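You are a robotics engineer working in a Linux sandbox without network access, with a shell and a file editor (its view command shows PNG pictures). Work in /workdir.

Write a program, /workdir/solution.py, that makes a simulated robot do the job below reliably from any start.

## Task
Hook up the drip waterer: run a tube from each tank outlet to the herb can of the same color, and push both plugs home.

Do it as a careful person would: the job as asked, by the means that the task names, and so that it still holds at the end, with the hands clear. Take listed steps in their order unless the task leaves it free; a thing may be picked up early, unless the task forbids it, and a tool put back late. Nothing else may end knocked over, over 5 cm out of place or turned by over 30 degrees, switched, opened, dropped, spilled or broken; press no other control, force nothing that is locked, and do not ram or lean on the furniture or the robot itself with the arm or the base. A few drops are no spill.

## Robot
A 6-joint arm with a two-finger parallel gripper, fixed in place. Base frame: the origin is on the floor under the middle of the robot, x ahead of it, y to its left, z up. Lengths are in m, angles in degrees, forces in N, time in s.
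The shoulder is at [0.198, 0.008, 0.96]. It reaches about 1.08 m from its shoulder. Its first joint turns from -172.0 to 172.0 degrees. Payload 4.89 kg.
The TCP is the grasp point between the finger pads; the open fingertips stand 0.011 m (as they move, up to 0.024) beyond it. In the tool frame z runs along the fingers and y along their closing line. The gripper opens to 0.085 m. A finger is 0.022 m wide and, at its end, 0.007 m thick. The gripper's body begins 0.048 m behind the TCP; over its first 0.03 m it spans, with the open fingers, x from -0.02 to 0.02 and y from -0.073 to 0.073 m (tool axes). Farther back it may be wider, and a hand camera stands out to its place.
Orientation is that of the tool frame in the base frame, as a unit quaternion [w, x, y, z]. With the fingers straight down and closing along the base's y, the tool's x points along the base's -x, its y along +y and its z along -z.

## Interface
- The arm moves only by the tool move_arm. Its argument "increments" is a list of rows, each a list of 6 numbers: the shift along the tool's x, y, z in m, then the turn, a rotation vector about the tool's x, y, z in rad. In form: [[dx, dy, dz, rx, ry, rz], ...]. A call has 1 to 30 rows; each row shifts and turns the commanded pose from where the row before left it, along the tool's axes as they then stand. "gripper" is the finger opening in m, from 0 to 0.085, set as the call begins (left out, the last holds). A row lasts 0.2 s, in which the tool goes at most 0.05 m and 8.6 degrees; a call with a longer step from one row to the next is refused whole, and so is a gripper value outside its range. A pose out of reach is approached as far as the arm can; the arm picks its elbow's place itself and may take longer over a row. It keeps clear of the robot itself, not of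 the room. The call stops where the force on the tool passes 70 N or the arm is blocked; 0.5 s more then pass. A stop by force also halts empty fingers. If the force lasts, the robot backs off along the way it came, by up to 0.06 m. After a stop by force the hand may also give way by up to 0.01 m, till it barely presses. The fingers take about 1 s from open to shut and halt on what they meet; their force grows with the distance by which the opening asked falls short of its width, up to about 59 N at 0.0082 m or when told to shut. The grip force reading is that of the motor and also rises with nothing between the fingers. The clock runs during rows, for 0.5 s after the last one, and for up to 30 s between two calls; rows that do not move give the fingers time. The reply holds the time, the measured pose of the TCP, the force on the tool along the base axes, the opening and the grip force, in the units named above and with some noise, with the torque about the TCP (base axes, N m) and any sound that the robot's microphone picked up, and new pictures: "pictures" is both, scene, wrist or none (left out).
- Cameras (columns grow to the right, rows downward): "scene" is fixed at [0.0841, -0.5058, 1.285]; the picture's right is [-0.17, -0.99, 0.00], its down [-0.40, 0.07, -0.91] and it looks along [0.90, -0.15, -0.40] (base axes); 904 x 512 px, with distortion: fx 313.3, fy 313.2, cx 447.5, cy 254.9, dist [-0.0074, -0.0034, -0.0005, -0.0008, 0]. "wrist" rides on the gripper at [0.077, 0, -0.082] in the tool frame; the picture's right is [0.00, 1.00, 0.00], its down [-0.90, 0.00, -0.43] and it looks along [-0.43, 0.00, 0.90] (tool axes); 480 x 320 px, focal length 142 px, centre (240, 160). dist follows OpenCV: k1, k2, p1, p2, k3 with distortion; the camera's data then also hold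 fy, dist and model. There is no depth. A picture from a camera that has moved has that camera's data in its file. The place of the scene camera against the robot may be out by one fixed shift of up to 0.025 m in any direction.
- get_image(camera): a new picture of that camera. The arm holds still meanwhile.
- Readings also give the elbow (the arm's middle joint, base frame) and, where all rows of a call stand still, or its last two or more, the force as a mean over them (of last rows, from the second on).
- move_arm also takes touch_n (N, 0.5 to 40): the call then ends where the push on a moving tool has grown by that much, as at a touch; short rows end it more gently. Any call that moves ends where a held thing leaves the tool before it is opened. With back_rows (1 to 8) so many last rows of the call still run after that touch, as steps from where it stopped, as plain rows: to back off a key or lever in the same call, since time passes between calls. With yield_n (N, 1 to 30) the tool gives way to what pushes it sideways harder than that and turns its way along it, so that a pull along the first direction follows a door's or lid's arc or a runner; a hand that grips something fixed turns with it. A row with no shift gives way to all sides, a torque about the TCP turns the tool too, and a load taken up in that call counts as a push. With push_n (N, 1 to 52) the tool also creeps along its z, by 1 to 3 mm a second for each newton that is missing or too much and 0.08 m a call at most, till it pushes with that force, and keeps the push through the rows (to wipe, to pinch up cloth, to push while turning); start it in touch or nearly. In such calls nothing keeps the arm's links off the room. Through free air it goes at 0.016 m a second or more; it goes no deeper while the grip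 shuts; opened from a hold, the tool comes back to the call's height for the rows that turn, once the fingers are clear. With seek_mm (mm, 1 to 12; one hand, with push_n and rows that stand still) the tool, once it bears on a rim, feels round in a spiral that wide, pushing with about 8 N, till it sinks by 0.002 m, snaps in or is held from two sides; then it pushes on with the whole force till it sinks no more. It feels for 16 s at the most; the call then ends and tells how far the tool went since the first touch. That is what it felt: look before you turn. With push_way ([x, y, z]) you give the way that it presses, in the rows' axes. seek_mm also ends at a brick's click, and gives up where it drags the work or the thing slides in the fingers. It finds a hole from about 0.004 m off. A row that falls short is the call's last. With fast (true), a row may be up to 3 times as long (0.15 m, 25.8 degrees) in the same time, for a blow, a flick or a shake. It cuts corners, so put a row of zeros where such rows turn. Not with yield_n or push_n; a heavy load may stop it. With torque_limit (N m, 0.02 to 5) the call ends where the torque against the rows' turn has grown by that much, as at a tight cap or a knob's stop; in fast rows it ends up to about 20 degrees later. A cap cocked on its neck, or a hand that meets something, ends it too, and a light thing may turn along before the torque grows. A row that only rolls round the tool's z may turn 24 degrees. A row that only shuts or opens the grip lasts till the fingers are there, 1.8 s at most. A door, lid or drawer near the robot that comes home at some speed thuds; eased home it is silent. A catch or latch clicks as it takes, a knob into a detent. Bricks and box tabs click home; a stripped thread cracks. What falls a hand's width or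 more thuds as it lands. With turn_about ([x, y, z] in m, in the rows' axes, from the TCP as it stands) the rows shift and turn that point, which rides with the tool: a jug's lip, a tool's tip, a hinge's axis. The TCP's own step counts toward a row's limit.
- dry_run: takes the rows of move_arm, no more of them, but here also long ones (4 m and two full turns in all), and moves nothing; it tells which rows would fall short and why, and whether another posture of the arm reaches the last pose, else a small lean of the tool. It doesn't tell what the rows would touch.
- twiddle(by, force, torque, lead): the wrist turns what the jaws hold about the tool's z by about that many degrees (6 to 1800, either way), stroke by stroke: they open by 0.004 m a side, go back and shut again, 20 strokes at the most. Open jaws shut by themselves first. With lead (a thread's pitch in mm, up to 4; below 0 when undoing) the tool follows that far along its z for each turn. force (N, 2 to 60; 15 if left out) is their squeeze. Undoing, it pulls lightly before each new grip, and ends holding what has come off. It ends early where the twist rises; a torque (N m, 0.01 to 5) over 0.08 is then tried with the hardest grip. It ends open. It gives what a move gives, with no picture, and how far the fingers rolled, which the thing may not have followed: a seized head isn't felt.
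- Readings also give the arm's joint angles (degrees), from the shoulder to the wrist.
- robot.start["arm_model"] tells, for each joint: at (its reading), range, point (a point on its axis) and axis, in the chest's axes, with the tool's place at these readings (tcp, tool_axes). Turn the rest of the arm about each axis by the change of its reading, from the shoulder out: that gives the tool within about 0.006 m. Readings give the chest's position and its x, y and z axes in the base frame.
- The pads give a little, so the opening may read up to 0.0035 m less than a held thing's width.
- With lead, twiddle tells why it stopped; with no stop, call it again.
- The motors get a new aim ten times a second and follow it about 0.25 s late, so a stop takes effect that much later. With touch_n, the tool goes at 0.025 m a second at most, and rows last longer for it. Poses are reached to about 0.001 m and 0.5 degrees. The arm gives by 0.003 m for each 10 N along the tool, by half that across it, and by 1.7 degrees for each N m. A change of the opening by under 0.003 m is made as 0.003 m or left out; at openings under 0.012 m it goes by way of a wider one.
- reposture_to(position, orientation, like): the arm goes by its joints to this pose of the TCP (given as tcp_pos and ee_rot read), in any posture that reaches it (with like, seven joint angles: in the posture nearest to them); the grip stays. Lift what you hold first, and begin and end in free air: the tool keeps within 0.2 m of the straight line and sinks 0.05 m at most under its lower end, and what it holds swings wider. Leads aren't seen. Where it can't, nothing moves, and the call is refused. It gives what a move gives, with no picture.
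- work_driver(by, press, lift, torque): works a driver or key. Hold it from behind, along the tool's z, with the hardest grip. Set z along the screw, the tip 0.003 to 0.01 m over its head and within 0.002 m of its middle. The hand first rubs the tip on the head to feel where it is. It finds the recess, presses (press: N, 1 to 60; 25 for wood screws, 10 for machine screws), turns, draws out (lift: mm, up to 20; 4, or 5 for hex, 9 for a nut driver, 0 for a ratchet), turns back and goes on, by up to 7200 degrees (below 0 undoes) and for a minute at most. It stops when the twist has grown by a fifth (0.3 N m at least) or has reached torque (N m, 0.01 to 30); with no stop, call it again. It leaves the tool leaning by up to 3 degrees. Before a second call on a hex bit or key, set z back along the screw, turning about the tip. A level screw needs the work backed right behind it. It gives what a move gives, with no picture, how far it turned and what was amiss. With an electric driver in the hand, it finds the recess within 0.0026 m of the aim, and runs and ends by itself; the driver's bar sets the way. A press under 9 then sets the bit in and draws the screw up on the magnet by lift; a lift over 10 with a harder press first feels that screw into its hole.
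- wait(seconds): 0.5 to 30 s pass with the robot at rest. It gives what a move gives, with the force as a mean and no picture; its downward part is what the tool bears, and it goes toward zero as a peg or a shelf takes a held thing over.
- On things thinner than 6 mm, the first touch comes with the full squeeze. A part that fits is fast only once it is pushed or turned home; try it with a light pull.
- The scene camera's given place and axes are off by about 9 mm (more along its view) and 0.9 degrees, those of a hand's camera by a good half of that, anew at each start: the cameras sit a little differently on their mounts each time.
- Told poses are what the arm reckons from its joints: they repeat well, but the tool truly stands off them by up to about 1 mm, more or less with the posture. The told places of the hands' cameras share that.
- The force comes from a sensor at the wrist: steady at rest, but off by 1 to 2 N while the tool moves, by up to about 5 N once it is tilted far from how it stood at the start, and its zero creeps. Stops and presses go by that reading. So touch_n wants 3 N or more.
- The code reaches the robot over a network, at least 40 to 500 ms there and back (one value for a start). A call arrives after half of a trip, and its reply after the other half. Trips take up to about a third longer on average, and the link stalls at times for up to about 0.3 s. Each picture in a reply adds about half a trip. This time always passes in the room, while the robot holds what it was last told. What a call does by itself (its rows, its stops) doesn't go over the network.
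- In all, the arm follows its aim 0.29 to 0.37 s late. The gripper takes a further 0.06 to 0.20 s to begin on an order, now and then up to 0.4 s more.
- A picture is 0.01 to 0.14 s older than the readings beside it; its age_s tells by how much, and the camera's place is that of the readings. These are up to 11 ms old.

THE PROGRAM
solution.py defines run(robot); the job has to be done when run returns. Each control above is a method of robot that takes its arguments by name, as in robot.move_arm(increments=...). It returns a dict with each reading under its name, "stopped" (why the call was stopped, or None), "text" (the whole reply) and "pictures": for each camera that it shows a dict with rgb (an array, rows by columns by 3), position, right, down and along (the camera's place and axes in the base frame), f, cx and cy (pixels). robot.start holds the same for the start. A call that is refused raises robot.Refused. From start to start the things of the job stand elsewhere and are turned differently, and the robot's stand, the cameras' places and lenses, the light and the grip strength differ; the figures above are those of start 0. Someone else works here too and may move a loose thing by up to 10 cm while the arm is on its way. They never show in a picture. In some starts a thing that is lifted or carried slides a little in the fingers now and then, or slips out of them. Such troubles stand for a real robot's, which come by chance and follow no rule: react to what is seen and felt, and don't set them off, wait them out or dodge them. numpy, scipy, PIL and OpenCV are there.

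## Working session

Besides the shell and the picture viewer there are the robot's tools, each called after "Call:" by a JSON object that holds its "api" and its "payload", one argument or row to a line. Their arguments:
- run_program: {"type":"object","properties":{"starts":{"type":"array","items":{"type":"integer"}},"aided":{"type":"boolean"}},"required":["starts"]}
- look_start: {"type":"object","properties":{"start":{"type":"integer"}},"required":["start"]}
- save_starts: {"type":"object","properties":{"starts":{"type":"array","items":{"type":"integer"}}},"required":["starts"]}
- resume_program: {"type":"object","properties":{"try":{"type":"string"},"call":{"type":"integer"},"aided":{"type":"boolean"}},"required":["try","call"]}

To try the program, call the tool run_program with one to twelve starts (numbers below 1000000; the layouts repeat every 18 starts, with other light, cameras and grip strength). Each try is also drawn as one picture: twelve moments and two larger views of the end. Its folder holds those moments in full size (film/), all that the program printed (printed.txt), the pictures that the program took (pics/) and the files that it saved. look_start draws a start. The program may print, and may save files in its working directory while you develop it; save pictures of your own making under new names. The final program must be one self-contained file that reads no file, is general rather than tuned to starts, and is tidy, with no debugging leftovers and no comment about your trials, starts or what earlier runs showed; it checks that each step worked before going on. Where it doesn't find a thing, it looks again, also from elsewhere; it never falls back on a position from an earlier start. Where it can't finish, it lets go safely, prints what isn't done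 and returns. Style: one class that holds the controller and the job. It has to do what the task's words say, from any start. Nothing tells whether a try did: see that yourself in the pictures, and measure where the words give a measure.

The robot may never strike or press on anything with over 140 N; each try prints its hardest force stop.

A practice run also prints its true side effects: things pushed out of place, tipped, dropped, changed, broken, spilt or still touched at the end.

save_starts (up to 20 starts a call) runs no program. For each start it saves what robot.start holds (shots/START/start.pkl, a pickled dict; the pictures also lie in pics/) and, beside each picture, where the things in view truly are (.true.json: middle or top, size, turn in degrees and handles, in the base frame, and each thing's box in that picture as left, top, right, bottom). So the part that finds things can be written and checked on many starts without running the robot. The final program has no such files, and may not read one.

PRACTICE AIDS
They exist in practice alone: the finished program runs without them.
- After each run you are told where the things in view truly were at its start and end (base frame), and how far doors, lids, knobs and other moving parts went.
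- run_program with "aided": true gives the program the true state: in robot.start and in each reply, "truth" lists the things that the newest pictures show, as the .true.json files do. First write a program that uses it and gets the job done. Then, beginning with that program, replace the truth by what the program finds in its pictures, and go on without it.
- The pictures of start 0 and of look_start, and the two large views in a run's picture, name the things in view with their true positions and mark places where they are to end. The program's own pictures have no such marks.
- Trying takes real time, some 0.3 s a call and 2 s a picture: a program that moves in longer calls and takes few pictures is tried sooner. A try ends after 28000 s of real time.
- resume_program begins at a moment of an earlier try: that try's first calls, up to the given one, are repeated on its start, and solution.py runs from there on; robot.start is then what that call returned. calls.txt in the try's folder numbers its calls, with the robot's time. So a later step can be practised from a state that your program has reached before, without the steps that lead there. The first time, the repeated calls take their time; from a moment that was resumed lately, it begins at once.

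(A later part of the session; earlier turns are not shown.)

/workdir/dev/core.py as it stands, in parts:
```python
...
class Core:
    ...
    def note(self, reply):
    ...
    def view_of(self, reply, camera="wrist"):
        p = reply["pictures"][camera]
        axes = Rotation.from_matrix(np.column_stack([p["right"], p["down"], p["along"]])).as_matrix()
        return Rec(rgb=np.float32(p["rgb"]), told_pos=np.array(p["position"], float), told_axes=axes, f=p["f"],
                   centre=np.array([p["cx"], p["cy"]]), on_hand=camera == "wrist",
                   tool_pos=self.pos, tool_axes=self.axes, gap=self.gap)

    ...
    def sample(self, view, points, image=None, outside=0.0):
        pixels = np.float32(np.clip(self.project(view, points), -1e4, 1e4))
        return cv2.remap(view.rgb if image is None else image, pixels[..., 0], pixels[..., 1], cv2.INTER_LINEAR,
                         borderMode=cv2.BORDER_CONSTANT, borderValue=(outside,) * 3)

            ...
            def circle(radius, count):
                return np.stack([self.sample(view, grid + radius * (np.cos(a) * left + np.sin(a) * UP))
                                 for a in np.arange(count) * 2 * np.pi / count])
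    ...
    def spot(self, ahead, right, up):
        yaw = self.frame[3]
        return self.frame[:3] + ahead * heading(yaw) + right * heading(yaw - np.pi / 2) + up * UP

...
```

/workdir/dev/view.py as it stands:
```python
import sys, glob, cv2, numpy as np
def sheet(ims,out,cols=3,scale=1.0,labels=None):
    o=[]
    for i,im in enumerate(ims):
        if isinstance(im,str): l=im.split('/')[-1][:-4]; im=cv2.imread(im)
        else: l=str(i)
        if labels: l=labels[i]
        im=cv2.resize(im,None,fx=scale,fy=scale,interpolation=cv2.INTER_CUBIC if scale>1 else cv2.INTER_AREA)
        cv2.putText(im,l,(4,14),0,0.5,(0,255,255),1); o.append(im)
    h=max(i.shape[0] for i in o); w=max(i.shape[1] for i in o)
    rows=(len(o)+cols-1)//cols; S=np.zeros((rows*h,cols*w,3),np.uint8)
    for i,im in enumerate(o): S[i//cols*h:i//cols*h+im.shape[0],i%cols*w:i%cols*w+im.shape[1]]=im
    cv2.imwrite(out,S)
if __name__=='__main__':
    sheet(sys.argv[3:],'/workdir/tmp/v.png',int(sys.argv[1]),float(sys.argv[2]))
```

Call:
{"api": "run_program", "payload": {
  "starts": [0,1,2,3,4,5,6,7,8]
}}

```text
start 0: the program ran to its end; ended at 46 s after 17 calls; force stops 0; side effects: none; picture: runs/008_start0/film.png
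truly, at the start (base frame, m): drip tube middle [0.51, 0.044, 0.743]; tube plug middle [0.615, 0.024, 0.747], turned -111.0 degrees; tube plug middle [0.601, -0.014, 0.747], turned -111.0 degrees; drip tube middle [0.534, -0.17, 0.743]; tube plug middle [0.626, -0.115, 0.747], turned -70.0 degrees; tube plug middle [0.64, -0.153, 0.747], turned -70.0 degrees; drip tube middle [0.466, -0.236, 0.743]; tube plug middle [0.569, -0.206, 0.747], turned -84.0 degrees; tube plug middle [0.573, -0.246, 0.747], turned -84.0 degrees; drip tube middle [0.555, -0.298, 0.745]; tube plug middle [0.642, -0.234, 0.747], turned -62.0 degrees; tube plug middle [0.658, -0.27, 0.747], turned -64.0 degrees; drip tube middle [0.549, -0.368, 0.744]; tube plug middle [0.652, -0.375, 0.747], turned -107.0 degrees; tube plug middle [0.65, -0.414, 0.747], turned -105.0 degrees; drip tube middle [0.449, -0.514, 0.743]
truly, at the end (base frame, m): drip tube middle [0.51, 0.044, 0.743]; tube plug middle [0.615, 0.024, 0.747], turned -111.0 degrees; tube plug middle [0.601, -0.014, 0.747], turned -111.0 degrees; drip tube middle [0.534, -0.17, 0.743]; tube plug middle [0.626, -0.115, 0.747], turned -70.0 degrees; tube plug middle [0.64, -0.153, 0.747], turned -70.0 degrees; drip tube middle [0.466, -0.236, 0.743]; tube plug middle [0.569, -0.206, 0.747], turned -84.0 degrees; tube plug middle [0.573, -0.246, 0.747], turned -84.0 degrees; drip tube middle [0.555, -0.298, 0.745]; tube plug middle [0.642, -0.234, 0.747], turned -62.0 degrees; tube plug middle [0.658, -0.27, 0.747], turned -64.0 degrees; drip tube middle [0.549, -0.368, 0.744]; tube plug middle [0.652, -0.375, 0.747], turned -107.0 degrees; tube plug middle [0.65, -0.414, 0.747], turned -105.0 degrees; drip tube middle [0.449,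 -0.514, 0.743]

start 1: the program ran to its end; ended at 40 s after 17 calls; force stops 0; side effects: none; picture: runs/008_start1/film.png
truly, at the start (base frame, m): drip tube middle [0.377, -0.319, 0.744]; tube plug middle [0.435, -0.407, 0.748], turned -157.0 degrees; tube plug middle [0.407, -0.422, 0.747], turned -154.0 degrees; drip tube middle [0.442, -0.399, 0.743]; tube plug middle [0.521, -0.471, 0.747], turned -144.0 degrees; tube plug middle [0.49, -0.496, 0.747], turned -143.0 degrees; drip tube middle [0.227, -0.53, 0.743]; tube plug middle [0.333, -0.537, 0.747], turned -99.0 degrees; tube plug middle [0.326, -0.576, 0.747], turned -99.0 degrees; drip tube middle [0.147, -0.563, 0.746]; tube plug middle [0.253, -0.589, 0.747], turned 82.0 degrees; tube plug middle [0.237, -0.603, 0.749], turned 56.0 degrees; drip tube middle [0.109, -0.607, 0.743]; tube plug middle [0.211, -0.632, 0.747], turned -119.0 degrees; tube plug middle [0.191, -0.685, 0.747], turned -124.0 degrees; drip tube middle [0.046, -0.586, 0.744]
truly, at the end (base frame, m): drip tube middle [0.377, -0.319, 0.744]; tube plug middle [0.435, -0.407, 0.748], turned -157.0 degrees; tube plug middle [0.407, -0.422, 0.747], turned -154.0 degrees; drip tube middle [0.442, -0.399, 0.743]; tube plug middle [0.521, -0.471, 0.747], turned -144.0 degrees; tube plug middle [0.49, -0.496, 0.747], turned -143.0 degrees; drip tube middle [0.227, -0.53, 0.743]; tube plug middle [0.333, -0.537, 0.747], turned -99.0 degrees; tube plug middle [0.326, -0.576, 0.747], turned -99.0 degrees; drip tube middle [0.147, -0.563, 0.746]; tube plug middle [0.253, -0.589, 0.747], turned 82.0 degrees; tube plug middle [0.237, -0.603, 0.749], turned 56.0 degrees; drip tube middle [0.109, -0.607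, 0.743]; tube plug middle [0.211, -0.632, 0.747], turned -119.0 degrees; tube plug middle [0.191, -0.685, 0.747], turned -124.0 degrees; drip tube middle [0.046, -0.586, 0.744]

start 2: the program ran to its end; ended at 40 s after 17 calls; force stops 0; side effects: none; picture: runs/008_start2/film.png
truly, at the start (base frame, m): drip tube middle [0.735, -0.123, 0.742]; tube plug middle [0.787, -0.217, 0.747], turned -162.0 degrees; tube plug middle [0.749, -0.229, 0.747], turned -162.0 degrees; drip tube middle [0.55, -0.234, 0.743]; tube plug middle [0.655, -0.254, 0.747], turned -111.0 degrees; tube plug middle [0.641, -0.291, 0.747], turned -111.0 degrees; drip tube middle [0.356, -0.27, 0.743]; tube plug middle [0.447, -0.326, 0.748], turned -132.0 degrees; tube plug middle [0.421, -0.356, 0.747], turned -132.0 degrees; drip tube middle [0.455, -0.324, 0.743]; tube plug middle [0.52, -0.41, 0.747], turned -153.0 degrees; tube plug middle [0.484, -0.428, 0.747], turned -153.0 degrees; drip tube middle [0.321, -0.401, 0.743]; tube plug middle [0.411, -0.46, 0.747], turned -134.0 degrees; tube plug middle [0.383, -0.488, 0.747], turned -134.0 degrees; drip tube middle [0.272, -0.501, 0.743]
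truly, at the end (base frame, m): drip tube middle [0.735, -0.123, 0.742]; tube plug middle [0.787, -0.217, 0.747], turned -162.0 degrees; tube plug middle [0.749, -0.229, 0.747], turned -162.0 degrees; drip tube middle [0.55, -0.234, 0.743]; tube plug middle [0.655, -0.254, 0.747], turned -111.0 degrees; tube plug middle [0.641, -0.291, 0.747], turned -111.0 degrees; drip tube middle [0.356, -0.27, 0.743]; tube plug middle [0.447, -0.326, 0.748], turned -132.0 degrees; tube plug middle [0.421, -0.356, 0.747], turned -132.0 degrees; drip tube middle [0.455, -0.324, 0.743]; tube plug middle [0.52, -0.41, 0.747], turned -153.0 degrees; tube plug middle [0.484, -0.428, 0.747], turned -153.0 degrees; drip tube middle [0.321, -0.401, 0.743]; tube plug middle [0.411, -0.46, 0.747], turned -134.0 degrees; tube plug middle [0.383, -0.488, 0.747], turned -134.0 degrees; drip tube middle [0.272, -0.501, 0.743]

start 3: the program ran to its end; ended at 43 s after 17 calls; force stops 0; side effects: none; picture: runs/008_start3/film.png
truly, at the start (base frame, m): drip tube middle [0.572, -0.274, 0.743]; tube plug middle [0.642, -0.356, 0.747], turned -150.0 degrees; tube plug middle [0.607, -0.376, 0.747], turned -150.0 degrees; drip tube middle [0.47, -0.283, 0.743]; tube plug middle [0.53, -0.372, 0.747], turned -156.0 degrees; tube plug middle [0.493, -0.388, 0.747], turned -157.0 degrees; drip tube middle [0.425, -0.414, 0.743]; tube plug middle [0.52, -0.464, 0.747], turned -128.0 degrees; tube plug middle [0.495, -0.496, 0.747], turned -128.0 degrees; drip tube middle [0.359, -0.457, 0.743]; tube plug middle [0.436, -0.532, 0.747], turned -145.0 degrees; tube plug middle [0.403, -0.555, 0.747], turned -145.0 degrees; drip tube middle [0.29, -0.493, 0.743];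 tube plug middle [0.338, -0.588, 0.747], turned -164.0 degrees; tube plug middle [0.3, -0.599, 0.747], turned -164.0 degrees; drip tube middle [0.164, -0.605, 0.743]
truly, at the end (base frame, m): drip tube middle [0.572, -0.274, 0.743]; tube plug middle [0.642, -0.356, 0.747], turned -150.0 degrees; tube plug middle [0.607, -0.376, 0.747], turned -150.0 degrees; drip tube middle [0.47, -0.283, 0.743]; tube plug middle [0.53, -0.372, 0.747], turned -156.0 degrees; tube plug middle [0.493, -0.388, 0.747], turned -157.0 degrees; drip tube middle [0.425, -0.414, 0.743]; tube plug middle [0.52, -0.464, 0.747], turned -128.0 degrees; tube plug middle [0.495, -0.496, 0.747], turned -128.0 degrees; drip tube middle [0.359, -0.457, 0.743]; tube plug middle [0.436, -0.532, 0.747], turned -145.0 degrees; tube plug middle [0.403, -0.555, 0.747], turned -145.0 degrees; drip tube middle [0.29, -0.493, 0.743]; tube plug middle [0.338, -0.588, 0.747], turned -164.0 degrees; tube plug middle [0.3, -0.599, 0.747], turned -164.0 degrees; drip tube middle [0.164, -0.605, 0.743]

start 4: the program ran to its end; ended at 47 s after 17 calls; force stops 0; side effects: none; picture: runs/008_start4/film.png
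truly, at the start (base frame, m): drip tube middle [0.673, 0.21, 0.743]; tube plug middle [0.779, 0.196, 0.747], turned -108.0 degrees; tube plug middle [0.767, 0.158, 0.747], turned -108.0 degrees; drip tube middle [0.586, -0.007, 0.743]; tube plug middle [0.676, 0.051, 0.747], turned -68.0 degrees; tube plug middle [0.691, 0.014, 0.747], turned -68.0 degrees; drip tube middle [0.55, -0.111, 0.743]; tube plug middle [0.634, -0.044, 0.747], turned -63.0 degrees; tube plug middle [0.653, -0.08, 0.747], turned -63.0 degrees; drip tube middle [0.532, -0.196, 0.744]; tube plug middle [0.619, -0.134, 0.747], turned -64.0 degrees; tube plug middle [0.63, -0.157, 0.748], turned -58.0 degrees; drip tube middle [0.567, -0.221, 0.744]; tube plug middle [0.674, -0.218, 0.747], turned -99.0 degrees; tube plug middle [0.669, -0.254, 0.747], turned -98.0 degrees; drip tube middle [0.564, -0.349, 0.745]
truly, at the end (base frame, m): drip tube middle [0.673, 0.21, 0.743]; tube plug middle [0.779, 0.196, 0.747], turned -108.0 degrees; tube plug middle [0.767, 0.158, 0.747], turned -108.0 degrees; drip tube middle [0.586, -0.007, 0.743]; tube plug middle [0.676, 0.051, 0.747], turned -68.0 degrees; tube plug middle [0.691, 0.014, 0.747], turned -68.0 degrees; drip tube middle [0.55, -0.111, 0.743]; tube plug middle [0.634, -0.044, 0.747], turned -63.0 degrees; tube plug middle [0.653, -0.08, 0.747], turned -63.0 degrees; drip tube middle [0.532, -0.196, 0.744]; tube plug middle [0.619, -0.134, 0.747], turned -64.0 degrees; tube plug middle [0.63, -0.157, 0.748], turned -58.0 degrees; drip tube middle [0.567, -0.221, 0.744]; tube plug middle [0.674, -0.218, 0.747], turned -99.0 degrees; tube plug middle [0.669, -0.254, 0.747], turned -98.0 degrees; drip tube middle [0.564, -0.349,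 0.745]

start 5: the program ran to its end; ended at 42 s after 17 calls; force stops 0; side effects: none; picture: runs/008_start5/film.png
truly, at the start (base frame, m): drip tube middle [0.434, -0.285, 0.743]; tube plug middle [0.484, -0.38, 0.747], turned -163.0 degrees; tube plug middle [0.446, -0.392, 0.747], turned -163.0 degrees; drip tube middle [0.325, -0.366, 0.743]; tube plug middle [0.411, -0.43, 0.747], turned -137.0 degrees; tube plug middle [0.381, -0.458, 0.747], turned -137.0 degrees; drip tube middle [0.27, -0.397, 0.743]; tube plug middle [0.345, -0.482, 0.747], turned -149.0 degrees; tube plug middle [0.282, -0.504, 0.747], turned -159.0 degrees; drip tube middle [0.239, -0.505, 0.743]; tube plug middle [0.323, -0.571, 0.747], turned -138.0 degrees; tube plug middle [0.293, -0.599, 0.747], turned -140.0 degrees; drip tube middle [0.121, -0.53, 0.743]; tube plug middle [0.209, -0.591, 0.747], turned -136.0 degrees; tube plug middle [0.18, -0.619, 0.747], turned -136.0 degrees; drip tube middle [0.126, -0.633, 0.743]
truly, at the end (base frame, m): drip tube middle [0.434, -0.285, 0.743]; tube plug middle [0.484, -0.38, 0.747], turned -163.0 degrees; tube plug middle [0.446, -0.392, 0.747], turned -163.0 degrees; drip tube middle [0.325, -0.366, 0.743]; tube plug middle [0.411, -0.43, 0.747], turned -137.0 degrees; tube plug middle [0.381, -0.458, 0.747], turned -137.0 degrees; drip tube middle [0.27, -0.397, 0.743]; tube plug middle [0.345, -0.482, 0.747], turned -149.0 degrees; tube plug middle [0.282, -0.504, 0.747], turned -159.0 degrees; drip tube middle [0.239, -0.505, 0.743]; tube plug middle [0.323, -0.571, 0.747], turned -138.0 degrees; tube plug middle [0.293, -0.599, 0.747], turned -140.0 degrees; drip tube middle [0.121, -0.53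, 0.743]; tube plug middle [0.209, -0.591, 0.747], turned -136.0 degrees; tube plug middle [0.18, -0.619, 0.747], turned -136.0 degrees; drip tube middle [0.126, -0.633, 0.743]

start 6: the program ran to its end; ended at 41 s after 17 calls; force stops 0; side effects: none; picture: runs/008_start6/film.png
truly, at the start (base frame, m): drip tube middle [0.69, -0.241, 0.743]; tube plug middle [0.783, -0.295, 0.747], turned -131.0 degrees; tube plug middle [0.757, -0.325, 0.747], turned -131.0 degrees; drip tube middle [0.557, -0.264, 0.743]; tube plug middle [0.625, -0.347, 0.747], turned -151.0 degrees; tube plug middle [0.59, -0.366, 0.747], turned -151.0 degrees; drip tube middle [0.497, -0.344, 0.743]; tube plug middle [0.577, -0.415, 0.747], turned -142.0 degrees; tube plug middle [0.546, -0.439, 0.747], turned -142.0 degrees; drip tube middle [0.436, -0.405, 0.743]; tube plug middle [0.508, -0.484, 0.747], turned -149.0 degrees; tube plug middle [0.474, -0.505, 0.747], turned -149.0 degrees; drip tube middle [0.325, -0.416, 0.743]; tube plug middle [0.386, -0.504, 0.747], turned -156.0 degrees; tube plug middle [0.349, -0.52, 0.747], turned -156.0 degrees; drip tube middle [0.304, -0.515, 0.743]
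truly, at the end (base frame, m): drip tube middle [0.69, -0.241, 0.743]; tube plug middle [0.783, -0.295, 0.747], turned -131.0 degrees; tube plug middle [0.757, -0.325, 0.747], turned -131.0 degrees; drip tube middle [0.557, -0.264, 0.743]; tube plug middle [0.625, -0.347, 0.747], turned -151.0 degrees; tube plug middle [0.59, -0.366, 0.747], turned -151.0 degrees; drip tube middle [0.497, -0.344, 0.743]; tube plug middle [0.577, -0.415, 0.747], turned -142.0 degrees; tube plug middle [0.546, -0.439, 0.747], turned -142.0 degrees; drip tube middle [0.436, -0.405, 0.743]; tube plug middle [0.508, -0.484, 0.747], turned -149.0 degrees; tube plug middle [0.474, -0.505, 0.747], turned -149.0 degrees; drip tube middle [0.325, -0.416, 0.743]; tube plug middle [0.386, -0.504, 0.747], turned -156.0 degrees; tube plug middle [0.349, -0.52, 0.747], turned -156.0 degrees; drip tube middle [0.304, -0.515, 0.743]

start 7: the program ran to its end; ended at 42 s after 17 calls; force stops 0; side effects: none; picture: runs/008_start7/film.png
truly, at the start (base frame, m): drip tube middle [0.528, -0.038, 0.743]; tube plug middle [0.627, -0.079, 0.747], turned -124.0 degrees; tube plug middle [0.605, -0.113, 0.747], turned -124.0 degrees; drip tube middle [0.539, -0.203, 0.743]; tube plug middle [0.643, -0.175, 0.747], turned -85.0 degrees; tube plug middle [0.646, -0.215, 0.747], turned -85.0 degrees; drip tube middle [0.484, -0.294, 0.743]; tube plug middle [0.573, -0.234, 0.747], turned -67.0 degrees; tube plug middle [0.589, -0.271, 0.747], turned -67.0 degrees; drip tube middle [0.474, -0.38, 0.744]; tube plug middle [0.568, -0.333, 0.747], turned -74.0 degrees; tube plug middle [0.58, -0.362, 0.748], turned -71.0 degrees; drip tube middle [0.519, -0.415, 0.744]; tube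 plug middle [0.628, -0.435, 0.747], turned -108.0 degrees; tube plug middle [0.605, -0.474, 0.747], turned -111.0 degrees; drip tube middle [0.542, -0.56, 0.743]
truly, at the end (base frame, m): drip tube middle [0.528, -0.038, 0.743]; tube plug middle [0.627, -0.079, 0.747], turned -124.0 degrees; tube plug middle [0.605, -0.113, 0.747], turned -124.0 degrees; drip tube middle [0.539, -0.203, 0.743]; tube plug middle [0.643, -0.175, 0.747], turned -85.0 degrees; tube plug middle [0.646, -0.215, 0.747], turned -85.0 degrees; drip tube middle [0.484, -0.294, 0.743]; tube plug middle [0.573, -0.234, 0.747], turned -67.0 degrees; tube plug middle [0.589, -0.271, 0.747], turned -67.0 degrees; drip tube middle [0.474, -0.38, 0.744]; tube plug middle [0.568, -0.333, 0.747], turned -74.0 degrees; tube plug middle [0.58, -0.362, 0.748], turned -71.0 degrees; drip tube middle [0.519, -0.415, 0.744]; tube plug middle [0.628, -0.435, 0.747], turned -108.0 degrees; tube plug middle [0.605, -0.474, 0.747], turned -111.0 degrees; drip tube middle [0.542, -0.56, 0.743]

start 8: the program ran to its end; ended at 49 s after 17 calls; force stops 0; side effects: none; picture: runs/008_start8/film.png
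truly, at the start (base frame, m): drip tube middle [0.611, 0.136, 0.743]; tube plug middle [0.718, 0.121, 0.747], turned -109.0 degrees; tube plug middle [0.705, 0.083, 0.747], turned -109.0 degrees; drip tube middle [0.528, 0.048, 0.743]; tube plug middle [0.635, 0.046, 0.747], turned -101.0 degrees; tube plug middle [0.628, 0.007, 0.747], turned -101.0 degrees; drip tube middle [0.53, -0.095, 0.743]; tube plug middle [0.628, -0.052, 0.747], turned -77.0 degrees; tube plug middle [0.638, -0.091, 0.747], turned -77.0 degrees; drip tube middle [0.592, -0.175, 0.743]; tube plug middle [0.694, -0.14, 0.747], turned -82.0 degrees; tube plug middle [0.699, -0.18, 0.747], turned -82.0 degrees; drip tube middle [0.567, -0.239, 0.743]; tube plug middle [0.674, -0.237, 0.747], turned -100.0 degrees; tube plug middle [0.667, -0.277, 0.747], turned -100.0 degrees; drip tube middle [0.666, -0.408, 0.743]
truly, at the end (base frame, m): drip tube middle [0.611, 0.136, 0.743]; tube plug middle [0.718, 0.121, 0.747], turned -109.0 degrees; tube plug middle [0.705, 0.083, 0.747], turned -109.0 degrees; drip tube middle [0.528, 0.048, 0.743]; tube plug middle [0.635, 0.046, 0.747], turned -101.0 degrees; tube plug middle [0.628, 0.007, 0.747], turned -101.0 degrees; drip tube middle [0.53, -0.095, 0.743]; tube plug middle [0.628, -0.052, 0.747], turned -77.0 degrees; tube plug middle [0.638, -0.091, 0.747], turned -77.0 degrees; drip tube middle [0.592, -0.175, 0.743]; tube plug middle [0.694, -0.14, 0.747], turned -82.0 degrees; tube plug middle [0.699, -0.18, 0.747], turned -82.0 degrees; drip tube middle [0.567, -0.239, 0.743]; tube plug middle [0.674, -0.237, 0.747], turned -100.0 degrees; tube plug middle [0.667, -0.277, 0.747], turned -100.0 degrees; drip tube middle [0.666,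 -0.408, 0.743]
```

Call:
{"api": "run_program", "payload": {
  "starts": [9,10,11,12,13,14,15,16,17]
}}

```text
start 9: the program ran to its end; ended at 41 s after 17 calls; force stops 0; side effects: none; picture: runs/009_start9/film.png
truly, at the start (base frame, m): drip tube middle [0.032, 0.841, 0.743]; tube plug middle [0.134, 0.874, 0.747], turned -83.0 degrees; tube plug middle [0.139, 0.834, 0.747], turned -83.0 degrees; drip tube middle [0.102, 0.694, 0.743]; tube plug middle [0.186, 0.76, 0.747], turned -63.0 degrees; tube plug middle [0.205, 0.725, 0.747], turned -63.0 degrees; drip tube middle [0.148, 0.628, 0.743]; tube plug middle [0.237, 0.688, 0.747], turned -67.0 degrees; tube plug middle [0.253, 0.651, 0.747], turned -67.0 degrees; drip tube middle [0.256, 0.568, 0.743]; tube plug middle [0.325, 0.65, 0.747], turned -51.0 degrees; tube plug middle [0.351, 0.62, 0.747], turned -51.0 degrees; drip tube middle [0.311, 0.478, 0.743]; tube plug middle [0.385, 0.556, 0.747], turned -54.0 degrees; tube plug middle [0.409, 0.523, 0.747], turned -54.0 degrees; drip tube middle [0.421, 0.417, 0.743]
truly, at the end (base frame, m): drip tube middle [0.032, 0.841, 0.743]; tube plug middle [0.134, 0.874, 0.747], turned -83.0 degrees; tube plug middle [0.139, 0.834, 0.747], turned -83.0 degrees; drip tube middle [0.102, 0.694, 0.743]; tube plug middle [0.186, 0.76, 0.747], turned -63.0 degrees; tube plug middle [0.205, 0.725, 0.747], turned -63.0 degrees; drip tube middle [0.148, 0.628, 0.743]; tube plug middle [0.237, 0.688, 0.747], turned -67.0 degrees; tube plug middle [0.253, 0.651, 0.747], turned -67.0 degrees; drip tube middle [0.256, 0.568, 0.743]; tube plug middle [0.325, 0.65, 0.747], turned -51.0 degrees; tube plug middle [0.351, 0.62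, 0.747], turned -51.0 degrees; drip tube middle [0.311, 0.478, 0.743]; tube plug middle [0.385, 0.556, 0.747], turned -54.0 degrees; tube plug middle [0.409, 0.523, 0.747], turned -54.0 degrees; drip tube middle [0.421, 0.417, 0.743]

start 10: the program ran to its end; ended at 40 s after 17 calls; force stops 0; side effects: none; picture: runs/009_start10/film.png
truly, at the start (base frame, m): drip tube middle [0.535, 0.448, 0.743]; tube plug middle [0.636, 0.483, 0.747], turned -81.0 degrees; tube plug middle [0.642, 0.444, 0.747], turned -81.0 degrees; drip tube middle [0.528, 0.373, 0.743]; tube plug middle [0.631, 0.404, 0.747], turned -84.0 degrees; tube plug middle [0.635, 0.364, 0.747], turned -84.0 degrees; drip tube middle [0.547, 0.264, 0.744]; tube plug middle [0.638, 0.323, 0.748], turned -68.0 degrees; tube plug middle [0.654, 0.281, 0.748], turned -68.0 degrees; drip tube middle [0.588, 0.254, 0.745]; tube plug middle [0.696, 0.232, 0.747], turned -113.0 degrees; tube plug middle [0.668, 0.18, 0.747], turned -122.0 degrees; drip tube middle [0.556, 0.169, 0.743]; tube plug middle [0.654, 0.126, 0.747], turned -125.0 degrees; tube plug middle [0.631, 0.093, 0.747], turned -125.0 degrees; drip tube middle [0.527, -0.015, 0.743]
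truly, at the end (base frame, m): drip tube middle [0.535, 0.448, 0.743]; tube plug middle [0.636, 0.483, 0.747], turned -81.0 degrees; tube plug middle [0.642, 0.444, 0.747], turned -81.0 degrees; drip tube middle [0.528, 0.373, 0.743]; tube plug middle [0.631, 0.404, 0.747], turned -84.0 degrees; tube plug middle [0.635, 0.364, 0.747], turned -84.0 degrees; drip tube middle [0.547, 0.264, 0.744]; tube plug middle [0.638, 0.323, 0.748], turned -68.0 degrees; tube plug middle [0.654, 0.281, 0.748], turned -68.0 degrees; drip tube middle [0.588, 0.254, 0.745]; tube plug middle [0.696, 0.232, 0.747], turned -113.0 degrees; tube plug middle [0.668, 0.18, 0.747], turned -122.0 degrees; drip tube middle [0.556, 0.169, 0.743]; tube plug middle [0.654, 0.126, 0.747], turned -125.0 degrees; tube plug middle [0.631, 0.093, 0.747], turned -125.0 degrees; drip tube middle [0.527, -0.015, 0.743]

start 11: the program ran to its end; ended at 42 s after 17 calls; force stops 0; side effects: none; picture: runs/009_start11/film.png
truly, at the start (base frame, m): drip tube middle [0.659, 0.286, 0.743]; tube plug middle [0.743, 0.353, 0.747], turned -62.0 degrees; tube plug middle [0.762, 0.317, 0.747], turned -62.0 degrees; drip tube middle [0.583, 0.174, 0.743]; tube plug middle [0.687, 0.201, 0.747], turned -86.0 degrees; tube plug middle [0.69, 0.162, 0.747], turned -86.0 degrees; drip tube middle [0.566, 0.093, 0.743]; tube plug middle [0.672, 0.112, 0.747], turned -91.0 degrees; tube plug middle [0.671, 0.072, 0.747], turned -91.0 degrees; drip tube middle [0.597, -0.029, 0.743]; tube plug middle [0.701, 0.0, 0.747], turned -85.0 degrees; tube plug middle [0.704, -0.04, 0.747], turned -85.0 degrees; drip tube middle [0.565, -0.095, 0.743]; tube plug middle [0.671, -0.084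, 0.747], turned -94.0 degrees; tube plug middle [0.668, -0.124, 0.747], turned -94.0 degrees; drip tube middle [0.574, -0.179, 0.743]
truly, at the end (base frame, m): drip tube middle [0.659, 0.286, 0.743]; tube plug middle [0.743, 0.353, 0.747], turned -62.0 degrees; tube plug middle [0.762, 0.317, 0.747], turned -62.0 degrees; drip tube middle [0.583, 0.174, 0.743]; tube plug middle [0.687, 0.201, 0.747], turned -86.0 degrees; tube plug middle [0.69, 0.162, 0.747], turned -86.0 degrees; drip tube middle [0.566, 0.093, 0.743]; tube plug middle [0.672, 0.112, 0.747], turned -91.0 degrees; tube plug middle [0.671, 0.072, 0.747], turned -91.0 degrees; drip tube middle [0.597, -0.029, 0.743]; tube plug middle [0.701, 0.0, 0.747], turned -85.0 degrees; tube plug middle [0.704, -0.04, 0.747], turned -85.0 degrees; drip tube middle [0.565, -0.095, 0.743]; tube plug middle [0.671, -0.084, 0.747], turned -94.0 degrees; tube plug middle [0.668, -0.124, 0.747], turned -94.0 degrees; drip tube middle [0.574, -0.179, 0.743]

start 12: the program ran to its end; ended at 41 s after 17 calls; force stops 0; side effects: none; picture: runs/009_start12/film.png
truly, at the start (base frame, m): drip tube middle [0.284, 0.442, 0.744]; tube plug middle [0.37, 0.511, 0.747], turned -61.0 degrees; tube plug middle [0.393, 0.451, 0.748], turned -75.0 degrees; drip tube middle [0.381, 0.458, 0.743]; tube plug middle [0.452, 0.534, 0.747], turned -58.0 degrees; tube plug middle [0.486, 0.499, 0.747], turned -59.0 degrees; drip tube middle [0.484, 0.353, 0.746]; tube plug middle [0.526, 0.451, 0.747], turned 160.0 degrees; tube plug middle [0.545, 0.433, 0.749], turned 135.0 degrees; drip tube middle [0.51, 0.353, 0.749]; tube plug middle [0.595, 0.406, 0.748], turned 131.0 degrees; tube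 plug middle [0.614, 0.375, 0.747], turned 95.0 degrees; drip tube middle [0.61, 0.187, 0.743]; tube plug middle [0.657, 0.282, 0.747], turned -37.0 degrees; tube plug middle [0.689, 0.261, 0.747], turned -38.0 degrees; drip tube middle [0.594, 0.122, 0.745]
truly, at the end (base frame, m): drip tube middle [0.284, 0.442, 0.744]; tube plug middle [0.37, 0.511, 0.747], turned -61.0 degrees; tube plug middle [0.393, 0.451, 0.748], turned -75.0 degrees; drip tube middle [0.381, 0.458, 0.743]; tube plug middle [0.452, 0.534, 0.747], turned -58.0 degrees; tube plug middle [0.486, 0.499, 0.747], turned -59.0 degrees; drip tube middle [0.484, 0.353, 0.746]; tube plug middle [0.526, 0.451, 0.747], turned 160.0 degrees; tube plug middle [0.545, 0.433, 0.749], turned 135.0 degrees; drip tube middle [0.51, 0.353, 0.749]; tube plug middle [0.595, 0.406, 0.748], turned 131.0 degrees; tube plug middle [0.614, 0.375, 0.747], turned 95.0 degrees; drip tube middle [0.61, 0.187, 0.743]; tube plug middle [0.657, 0.282, 0.747], turned -37.0 degrees; tube plug middle [0.689, 0.261, 0.747], turned -38.0 degrees; drip tube middle [0.594, 0.122, 0.745]

start 13: the program ran to its end; ended at 45 s after 17 calls; force stops 0; side effects: none; picture: runs/009_start13/film.png
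truly, at the start (base frame, m): drip tube middle [0.142, 0.361, 0.743]; tube plug middle [0.094, 0.457, 0.747], turned 16.0 degrees; tube plug middle [0.132, 0.468, 0.747], turned 16.0 degrees; drip tube middle [0.144, 0.492, 0.743]; tube plug middle [0.073, 0.576, 0.747], turned 13.0 degrees; tube plug middle [0.112, 0.585, 0.747], turned 13.0 degrees; drip tube middle [0.237, 0.578, 0.743]; tube plug middle [0.145, 0.634, 0.747], turned 48.0 degrees; tube plug middle [0.172, 0.664, 0.747], turned 48.0 degrees; drip tube middle [0.34, 0.582, 0.743]; tube plug middle [0.26, 0.654, 0.747], turned 38.0 degrees; tube plug middle [0.292, 0.678, 0.747], turned 38.0 degrees; drip tube middle [0.438, 0.68, 0.743]; tube plug middle [0.334, 0.706, 0.747], turned 66.0 degrees; tube plug middle [0.35, 0.742, 0.747], turned 66.0 degrees; drip tube middle [0.355, 0.71, 0.744]
truly, at the end (base frame, m): drip tube middle [0.142, 0.361, 0.743]; tube plug middle [0.094, 0.457, 0.747], turned 16.0 degrees; tube plug middle [0.132, 0.468, 0.747], turned 16.0 degrees; drip tube middle [0.144, 0.492, 0.743]; tube plug middle [0.073, 0.576, 0.747], turned 13.0 degrees; tube plug middle [0.112, 0.585, 0.747], turned 13.0 degrees; drip tube middle [0.237, 0.578, 0.743]; tube plug middle [0.145, 0.634, 0.747], turned 48.0 degrees; tube plug middle [0.172, 0.664, 0.747], turned 48.0 degrees; drip tube middle [0.34, 0.582, 0.743]; tube plug middle [0.26, 0.654, 0.747], turned 38.0 degrees; tube plug middle [0.292, 0.678, 0.747], turned 38.0 degrees; drip tube middle [0.438, 0.68, 0.743]; tube plug middle [0.334, 0.706, 0.747], turned 66.0 degrees; tube plug middle [0.35, 0.742, 0.747], turned 66.0 degrees; drip tube middle [0.355, 0.71, 0.744]

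start 14: the program ran to its end; ended at 40 s after 17 calls; force stops 0; side effects: none; picture: runs/009_start14/film.png
truly, at the start (base frame, m): drip tube middle [0.732, -0.471, 0.743]; tube plug middle [0.787, -0.56, 0.747], turned -162.0 degrees; tube plug middle [0.751, -0.579, 0.747], turned -161.0 degrees; drip tube middle [0.667, -0.44, 0.744]; tube plug middle [0.682, -0.543, 0.747], turned 179.0 degrees; tube plug middle [0.661, -0.547, 0.747], turned -175.0 degrees; drip tube middle [0.531, -0.37, 0.745]; tube plug middle [0.577, -0.467, 0.747], turned -170.0 degrees; tube plug middle [0.526, -0.48, 0.747], turned -170.0 degrees; drip tube middle [0.5, -0.363, 0.745]; tube plug middle [0.464, -0.464, 0.748], turned 148.0 degrees; tube plug middle [0.431, -0.444, 0.747], turned 150.0 degrees; drip tube middle [0.351, -0.357, 0.743]; tube plug middle [0.386, -0.459, 0.747], turned -172.0 degrees; tube plug middle [0.346, -0.465, 0.747], turned -172.0 degrees; drip tube middle [0.154, -0.516, 0.743]
truly, at the end (base frame, m): drip tube middle [0.732, -0.471, 0.743]; tube plug middle [0.787, -0.56, 0.747], turned -162.0 degrees; tube plug middle [0.751, -0.579, 0.747], turned -161.0 degrees; drip tube middle [0.667, -0.44, 0.744]; tube plug middle [0.682, -0.543, 0.747], turned 179.0 degrees; tube plug middle [0.661, -0.547, 0.747], turned -175.0 degrees; drip tube middle [0.531, -0.37, 0.745]; tube plug middle [0.577, -0.467, 0.747], turned -170.0 degrees; tube plug middle [0.526, -0.48, 0.747], turned -170.0 degrees; drip tube middle [0.5, -0.363, 0.745]; tube plug middle [0.464, -0.464, 0.748], turned 148.0 degrees; tube plug middle [0.431, -0.444, 0.747], turned 150.0 degrees; drip tube middle [0.351, -0.357, 0.743]; tube plug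 middle [0.386, -0.459, 0.747], turned -172.0 degrees; tube plug middle [0.346, -0.465, 0.747], turned -172.0 degrees; drip tube middle [0.154, -0.516, 0.743]

start 15: the program ran to its end; ended at 45 s after 17 calls; force stops 0; side effects: none; picture: runs/009_start15/film.png
truly, at the start (base frame, m): drip tube middle [0.48, 0.03, 0.743]; tube plug middle [0.585, 0.053, 0.747], turned -88.0 degrees; tube plug middle [0.586, 0.013, 0.747], turned -88.0 degrees; drip tube middle [0.599, -0.026, 0.743]; tube plug middle [0.695, 0.022, 0.747], turned -74.0 degrees; tube plug middle [0.706, -0.017, 0.747], turned -74.0 degrees; drip tube middle [0.542, -0.116, 0.743]; tube plug middle [0.641, -0.074, 0.747], turned -78.0 degrees; tube plug middle [0.649, -0.113, 0.747], turned -78.0 degrees; drip tube middle [0.597, -0.187, 0.743]; tube plug middle [0.701, -0.162, 0.747], turned -88.0 degrees; tube plug middle [0.703, -0.202, 0.747], turned -88.0 degrees; drip tube middle [0.573, -0.29, 0.743]; tube plug middle [0.678, -0.267, 0.747], turned -88.0 degrees; tube plug middle [0.679, -0.306, 0.747], turned -88.0 degrees; drip tube middle [0.567, -0.384, 0.743]
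truly, at the end (base frame, m): drip tube middle [0.48, 0.03, 0.743]; tube plug middle [0.585, 0.053, 0.747], turned -88.0 degrees; tube plug middle [0.586, 0.013, 0.747], turned -88.0 degrees; drip tube middle [0.599, -0.026, 0.743]; tube plug middle [0.695, 0.022, 0.747], turned -74.0 degrees; tube plug middle [0.706, -0.017, 0.747], turned -74.0 degrees; drip tube middle [0.542, -0.116, 0.743]; tube plug middle [0.641, -0.074, 0.747], turned -78.0 degrees; tube plug middle [0.649, -0.113, 0.747], turned -78.0 degrees; drip tube middle [0.597, -0.187, 0.743]; tube plug middle [0.701, -0.162, 0.747], turned -88.0 degrees; tube plug middle [0.703, -0.202, 0.747], turned -88.0 degrees; drip tube middle [0.573, -0.29, 0.743]; tube plug middle [0.678, -0.267, 0.747], turned -88.0 degrees; tube plug middle [0.679, -0.306, 0.747], turned -88.0 degrees; drip tube middle [0.567, -0.384, 0.743]

start 16: the program ran to its end; ended at 45 s after 17 calls; force stops 0; side effects: none; picture: runs/009_start16/film.png
truly, at the start (base frame, m): drip tube middle [0.284, 0.628, 0.743]; tube plug middle [0.385, 0.663, 0.747], turned -82.0 degrees; tube plug middle [0.391, 0.623, 0.747], turned -82.0 degrees; drip tube middle [0.295, 0.43, 0.743]; tube plug middle [0.37, 0.507, 0.747], turned -55.0 degrees; tube plug middle [0.393, 0.474, 0.747], turned -55.0 degrees; drip tube middle [0.383, 0.433, 0.744]; tube plug middle [0.47, 0.499, 0.747], turned -68.0 degrees; tube plug middle [0.485, 0.462, 0.747], turned -68.0 degrees; drip tube middle [0.439, 0.331, 0.744]; tube plug middle [0.517, 0.4, 0.747], turned -58.0 degrees; tube plug middle [0.529, 0.388, 0.748], turned -51.0 degrees; drip tube middle [0.511, 0.339, 0.743]; tube plug middle [0.613, 0.385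, 0.747], turned -75.0 degrees; tube plug middle [0.615, 0.336, 0.747], turned -76.0 degrees; drip tube middle [0.59, 0.2, 0.743]
truly, at the end (base frame, m): drip tube middle [0.284, 0.628, 0.743]; tube plug middle [0.385, 0.663, 0.747], turned -82.0 degrees; tube plug middle [0.391, 0.623, 0.747], turned -82.0 degrees; drip tube middle [0.295, 0.43, 0.743]; tube plug middle [0.37, 0.507, 0.747], turned -55.0 degrees; tube plug middle [0.393, 0.474, 0.747], turned -55.0 degrees; drip tube middle [0.383, 0.433, 0.744]; tube plug middle [0.47, 0.499, 0.747], turned -68.0 degrees; tube plug middle [0.485, 0.462, 0.747], turned -68.0 degrees; drip tube middle [0.439, 0.331, 0.744]; tube plug middle [0.517, 0.4, 0.747], turned -58.0 degrees; tube plug middle [0.529, 0.388, 0.748], turned -51.0 degrees; drip tube middle [0.511, 0.339, 0.743]; tube plug middle [0.613, 0.385, 0.747], turned -75.0 degrees; tube plug middle [0.615, 0.336, 0.747], turned -76.0 degrees; drip tube middle [0.59, 0.2, 0.743]

start 17: the program ran to its end; ended at 44 s after 17 calls; force stops 0; side effects: none; picture: runs/009_start17/film.png
truly, at the start (base frame, m): drip tube middle [0.561, -0.236, 0.743]; tube plug middle [0.667, -0.251, 0.747], turned -109.0 degrees; tube plug middle [0.654, -0.289, 0.747], turned -109.0 degrees; drip tube middle [0.472, -0.281, 0.743]; tube plug middle [0.548, -0.357, 0.747], turned -146.0 degrees; tube plug middle [0.515, -0.38, 0.747], turned -146.0 degrees; drip tube middle [0.358, -0.31, 0.744]; tube plug middle [0.436, -0.381, 0.747], turned -142.0 degrees; tube plug middle [0.414, -0.401, 0.747], turned -140.0 degrees; drip tube middle [0.382, -0.377, 0.744]; tube plug middle [0.471, -0.438, 0.747], turned -134.0 degrees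; tube plug middle [0.456, -0.448, 0.747], turned -123.0 degrees; drip tube middle [0.342, -0.426, 0.745]; tube plug middle [0.395, -0.521, 0.747], turned -159.0 degrees; tube plug middle [0.36, -0.528, 0.747], turned -158.0 degrees; drip tube middle [0.167, -0.714, 0.743]
truly, at the end (base frame, m): drip tube middle [0.561, -0.236, 0.743]; tube plug middle [0.667, -0.251, 0.747], turned -109.0 degrees; tube plug middle [0.654, -0.289, 0.747], turned -109.0 degrees; drip tube middle [0.472, -0.281, 0.743]; tube plug middle [0.548, -0.357, 0.747], turned -146.0 degrees; tube plug middle [0.515, -0.38, 0.747], turned -146.0 degrees; drip tube middle [0.358, -0.31, 0.744]; tube plug middle [0.436, -0.381, 0.747], turned -142.0 degrees; tube plug middle [0.414, -0.401, 0.747], turned -140.0 degrees; drip tube middle [0.382, -0.377, 0.744]; tube plug middle [0.471, -0.438, 0.747], turned -134.0 degrees; tube plug middle [0.456, -0.448, 0.747], turned -123.0 degrees; drip tube middle [0.342, -0.426, 0.745]; tube plug middle [0.395, -0.521, 0.747], turned -159.0 degrees; tube plug middle [0.36, -0.528, 0.747], turned -158.0 degrees; drip tube middle [0.167, -0.714, 0.743]
```

```bash
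cd /workdir; for d in runs/008* runs/009*; do echo $d $(tail -3 $d/out.txt | tr '\n' ' ' | sed 's/  */ /g' | cut -c1-220); done
```

```text
runs/008_start0 adjust [7, 10, 3, 2, 10, 10, 2, 3, 5] 0.169 [ 3.4 2.1 -6. -9.1 9.5 -1.6] [ 6.786e-01 -3.043e-01 7.739e-01 -6.000e-04 6.400e-02 9.980e-02 1.240e-01] []
runs/008_start1 adjust [10, 10, 5, 4, 11, 12, 3, 4, 5] 0.163 [ 0.9 -2.6 -5.2 -6.6 -3.5 5. ] [ 0.3002 -0.66 0.7735 -0.784 0.064 0.0999 0.1241] adjust [10, 10, 5, 4, 11, 12, 3, 4, 5] 0.162 [ 0.8 -2.6 -5.2 -6.6 -3.5 5. ] [ 0.3002 -0.66 0.7
runs/008_start2 adjust [10, 10, 3, 4, 10, 11, 4, 4, 5] 0.174 [-0.1 1.1 -0.9 8.4 0.9 5.8] [ 0.5109 -0.449 0.7738 -0.7857 0.064 0.0996 0.1242] adjust [10, 10, 3, 4, 10, 11, 4, 4, 5] 0.174 [-0.1 1.1 -0.9 8.3 0.9 5.8] [ 0.5109 -0.449 0.7738
runs/008_start3 adjust [9, 10, 6, 4, 11, 11, 4, 3, 5] 0.158 [-4.2 1. -1.7 -1.9 -2.7 1.7] [ 0.4416 -0.5894 0.7746 -0.7863 0.064 0.0999 0.1242] adjust [9, 10, 6, 4, 11, 11, 4, 3, 5] 0.158 [-4.2 1. -1.7 -2. -2.6 1.7] [ 0.4416 -0.5894 0.774
runs/008_start4 adjust [8, 10, 5, 2, 11, 9, 2, 4, 5] 0.174 [ 5.2 -2. -10.5 -2.2 -9.5 2.4] [ 0.7287 -0.156 0.7737 -0.0009 0.064 0.0998 0.1238] adjust [8, 10, 5, 2, 11, 9, 2, 4, 5] 0.171 [ 5.2 -2. -10.5 -2.2 -9.4 2.3] [ 0.7286 -0.1561 0.7
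runs/008_start5 adjust [12, 10, 4, 5, 11, 11, 4, 3, 5] 0.168 [ 0.3 -3.5 -1.1 -0.2 -8.2 -0.7] [ 0.3354 -0.6243 0.774 -0.7846 0.064 0.0996 0.1241] adjust [12, 10, 4, 5, 11, 11, 4, 3, 5] 0.168 [ 0.3 -3.5 -1.1 -0.2 -8.2 -0.7] [ 0.3354 -0.62
runs/008_start6 adjust [10, 10, 7, 4, 12, 11, 1, 4, 5] 0.146 [ -5.4 -1.8 -10.7 0.5 1.1 -4.9] [ 0.5131 -0.5189 0.7736 -0.7852 0.064 0.0999 0.1239] adjust [10, 10, 7, 4, 12, 11, 1, 4, 5] 0.147 [ -5.4 -1.8 -10.7 0.5 1.1 -4.9] [ 0.5131 -0.5
runs/008_start7 adjust [10, 10, 6, 4, 11, 11, 4, 7, 4] 0.145 [-0.7 1.9 8.5 0.9 -5.6 -8. ] [ 6.793e-01 -3.536e-01 7.730e-01 -5.000e-04 6.400e-02 1.001e-01 1.238e-01] []
runs/008_start8 adjust [10, 9, 5, 3, 12, 11, 2, 5, 5] 0.142 [ -1.6 3.1 -10.3 1.3 5.9 0.8] [ 7.302e-01 -1.542e-01 7.739e-01 2.000e-04 6.400e-02 9.960e-02 1.241e-01] []
runs/009_start10 adjust [10, 10, 6, 4, 12, 11, 4, 4, 5] 0.158 [ -4. -4.4 -10.1 -0.1 -1.8 4.1] [7.286e-01 1.938e-01 7.733e-01 2.000e-04 6.400e-02 9.980e-02 1.240e-01] adjust [10, 10, 6, 4, 12, 12, 4, 5, 5] 0.16 [ -4. -4.5 -10.2 -0.2 -1.9
runs/009_start11 adjust [11, 10, 5, 4, 10, 11, 4, 3, 5] 0.138 [-1.7 -0.9 -2.3 -3. 4.2 9.9] [ 0.7315 -0.0042 0.7736 -0. 0.064 0.0997 0.124 ] adjust [11, 10, 5, 4, 10, 11, 4, 3, 5] 0.138 [-1.7 -0.9 -2.3 -3. 4.2 9.8] [ 0.7315 -0.0042 0.7736
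runs/009_start12 adjust [11, 10, 8, 6, 10, 12, 4, 8, 5] 0.131 [-6.1 -1.2 14.2 -4.4 1. -3.5] [0.6593 0.3724 0.7735 0.7855 0.064 0.0998 0.124 ] adjust [11, 10, 8, 6, 10, 12, 4, 8, 5] 0.131 [-6.2 -1.2 14.2 -4.4 1.1 -3.5] [0.6593 0.3724 0.77
runs/009_start13 adjust [10, 10, 3, 5, 12, 12, 5, 3, 5] 0.217 [-3.1 -5.6 -2.9 -3.7 4.6 -1.1] [0.1931 0.7325 0.7747 2.355 0.064 0.0998 0.1242] adjust [10, 10, 3, 5, 12, 12, 5, 3, 5] 0.217 [-3.1 -5.6 -3. -3.9 4.6 -1. ] [0.1931 0.7325 0.774
runs/009_start14 adjust [11, 9, 5, 3, 10, 11, 2, 5, 5] 0.159 [ 2.8 5.3 -7.7 1.6 8.3 -5.2] [ 0.4463 -0.5803 0.7739 4.71 0.064 0.0997 0.1242] adjust [11, 9, 5, 3, 10, 11, 2, 5, 5] 0.158 [ 2.8 5.3 -7.7 1.6 8.3 -5.2] [ 0.4463 -0.5803 0.7739
runs/009_start15 adjust [9, 10, 6, 4, 12, 10, 5, 5, 6] 0.171 [ 4.1 -1.8 8.2 -4.9 8.6 5.1] [ 7.315e-01 -2.046e-01 7.743e-01 -1.000e-04 6.400e-02 9.970e-02 1.242e-01] []
runs/009_start16 adjust [10, 10, 5, 5, 11, 11, 5, 4, 5] 0.145 [ 0.6 -2.4 4.4 6.8 -4.2 -0.1] [0.591 0.4414 0.7746 0.7858 0.064 0.0997 0.1242] adjust [10, 10, 5, 5, 11, 11, 5, 4, 5] 0.146 [ 0.6 -2.4 4.5 6.8 -4.2 -0.1] [0.591 0.4414 0.7746
runs/009_start17 adjust [11, 10, 4, 4, 10, 11, 4, 3, 5] 0.185 [ -0.4 2.2 1.9 -12.5 -9.4 -0.1] [ 0.4431 -0.5201 0.7743 -0.7837 0.064 0.0997 0.1241] adjust [11, 10, 4, 4, 10, 11, 4, 3, 5] 0.185 [ -0.4 2.1 1.9 -12.6 -9.4 -0.1] [ 0.4431 -0.5
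runs/009_start9 adjust [11, 11, 4, 4, 10, 13, 3, 4, 5] 0.151 [-7.4 0.3 -4.7 3.7 -4.2 -4.9] [0.3775 0.6532 0.774 0.7846 0.0641 0.0998 0.1241] adjust [11, 11, 4, 4, 10, 13, 3, 4, 5] 0.15 [-7.4 0.3 -4.7 3.7 -4.1 -4.9] [0.3775 0.6532 0.774
```

```bash
cd /workdir
cat > dev/off.py <<'E'
import sys, pickle, glob, numpy as np, cv2
sys.path.insert(0,'/workdir/dev')
from view import sheet
class Fake:
    def __init__(s,log): s.start=log[0][2]; s.Refused=Exception
def load(d,cls):
    log=pickle.load(open(d+'/log.pkl','rb')); c=cls(Fake(log)); c.mount,c.frame=pickle.load(open(d+'/cal.pkl','rb'))[:2]; c.table=c.frame[2]-0.034
    views=[]
    for i,(n,k,r) in enumerate(log):
        if isinstance(r,dict) and 'wrist' in r.get('pictures',{}): c.note(r); v=c.view_of(r); v.call=i; v.reply=r; views.append(v)
    return c,views
def survey_dir(s): return f'/workdir/runs/{8 if s<9 else 9:03d}_start{s}'
E
cat > tmp/maps.py <<'E'
import sys; sys.path.insert(0,'/workdir/dev')
from off import *
from core import *
ims=[]
for s in range(18):
    c,V=load(survey_dir(s),Core)
    r,a=np.meshgrid(np.arange(-.47,.47,.0015),np.arange(.08,-.34,-.0015))
    G=c.spot(a[...,None],r[...,None],-0.030)
    M=np.stack([c.sample(v,G) for v in V[-5:-1]]); k=np.clip(np.round((r+.24)/.16),0,3).astype(int)
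    m=np.take_along_axis(M,k[None,...,None],0)[0]; m=np.uint8(m[...,::-1]).copy()
    for i in range(7): cv2.circle(m,(int((.47+(i-3)*.064)/.0015),int(.08/.0015)),3,(0,0,255),-1)
    ims.append(m)
sheet(ims,'/workdir/tmp/v.png',3)
E
python3 tmp/maps.py
```

```text
(no output)
```

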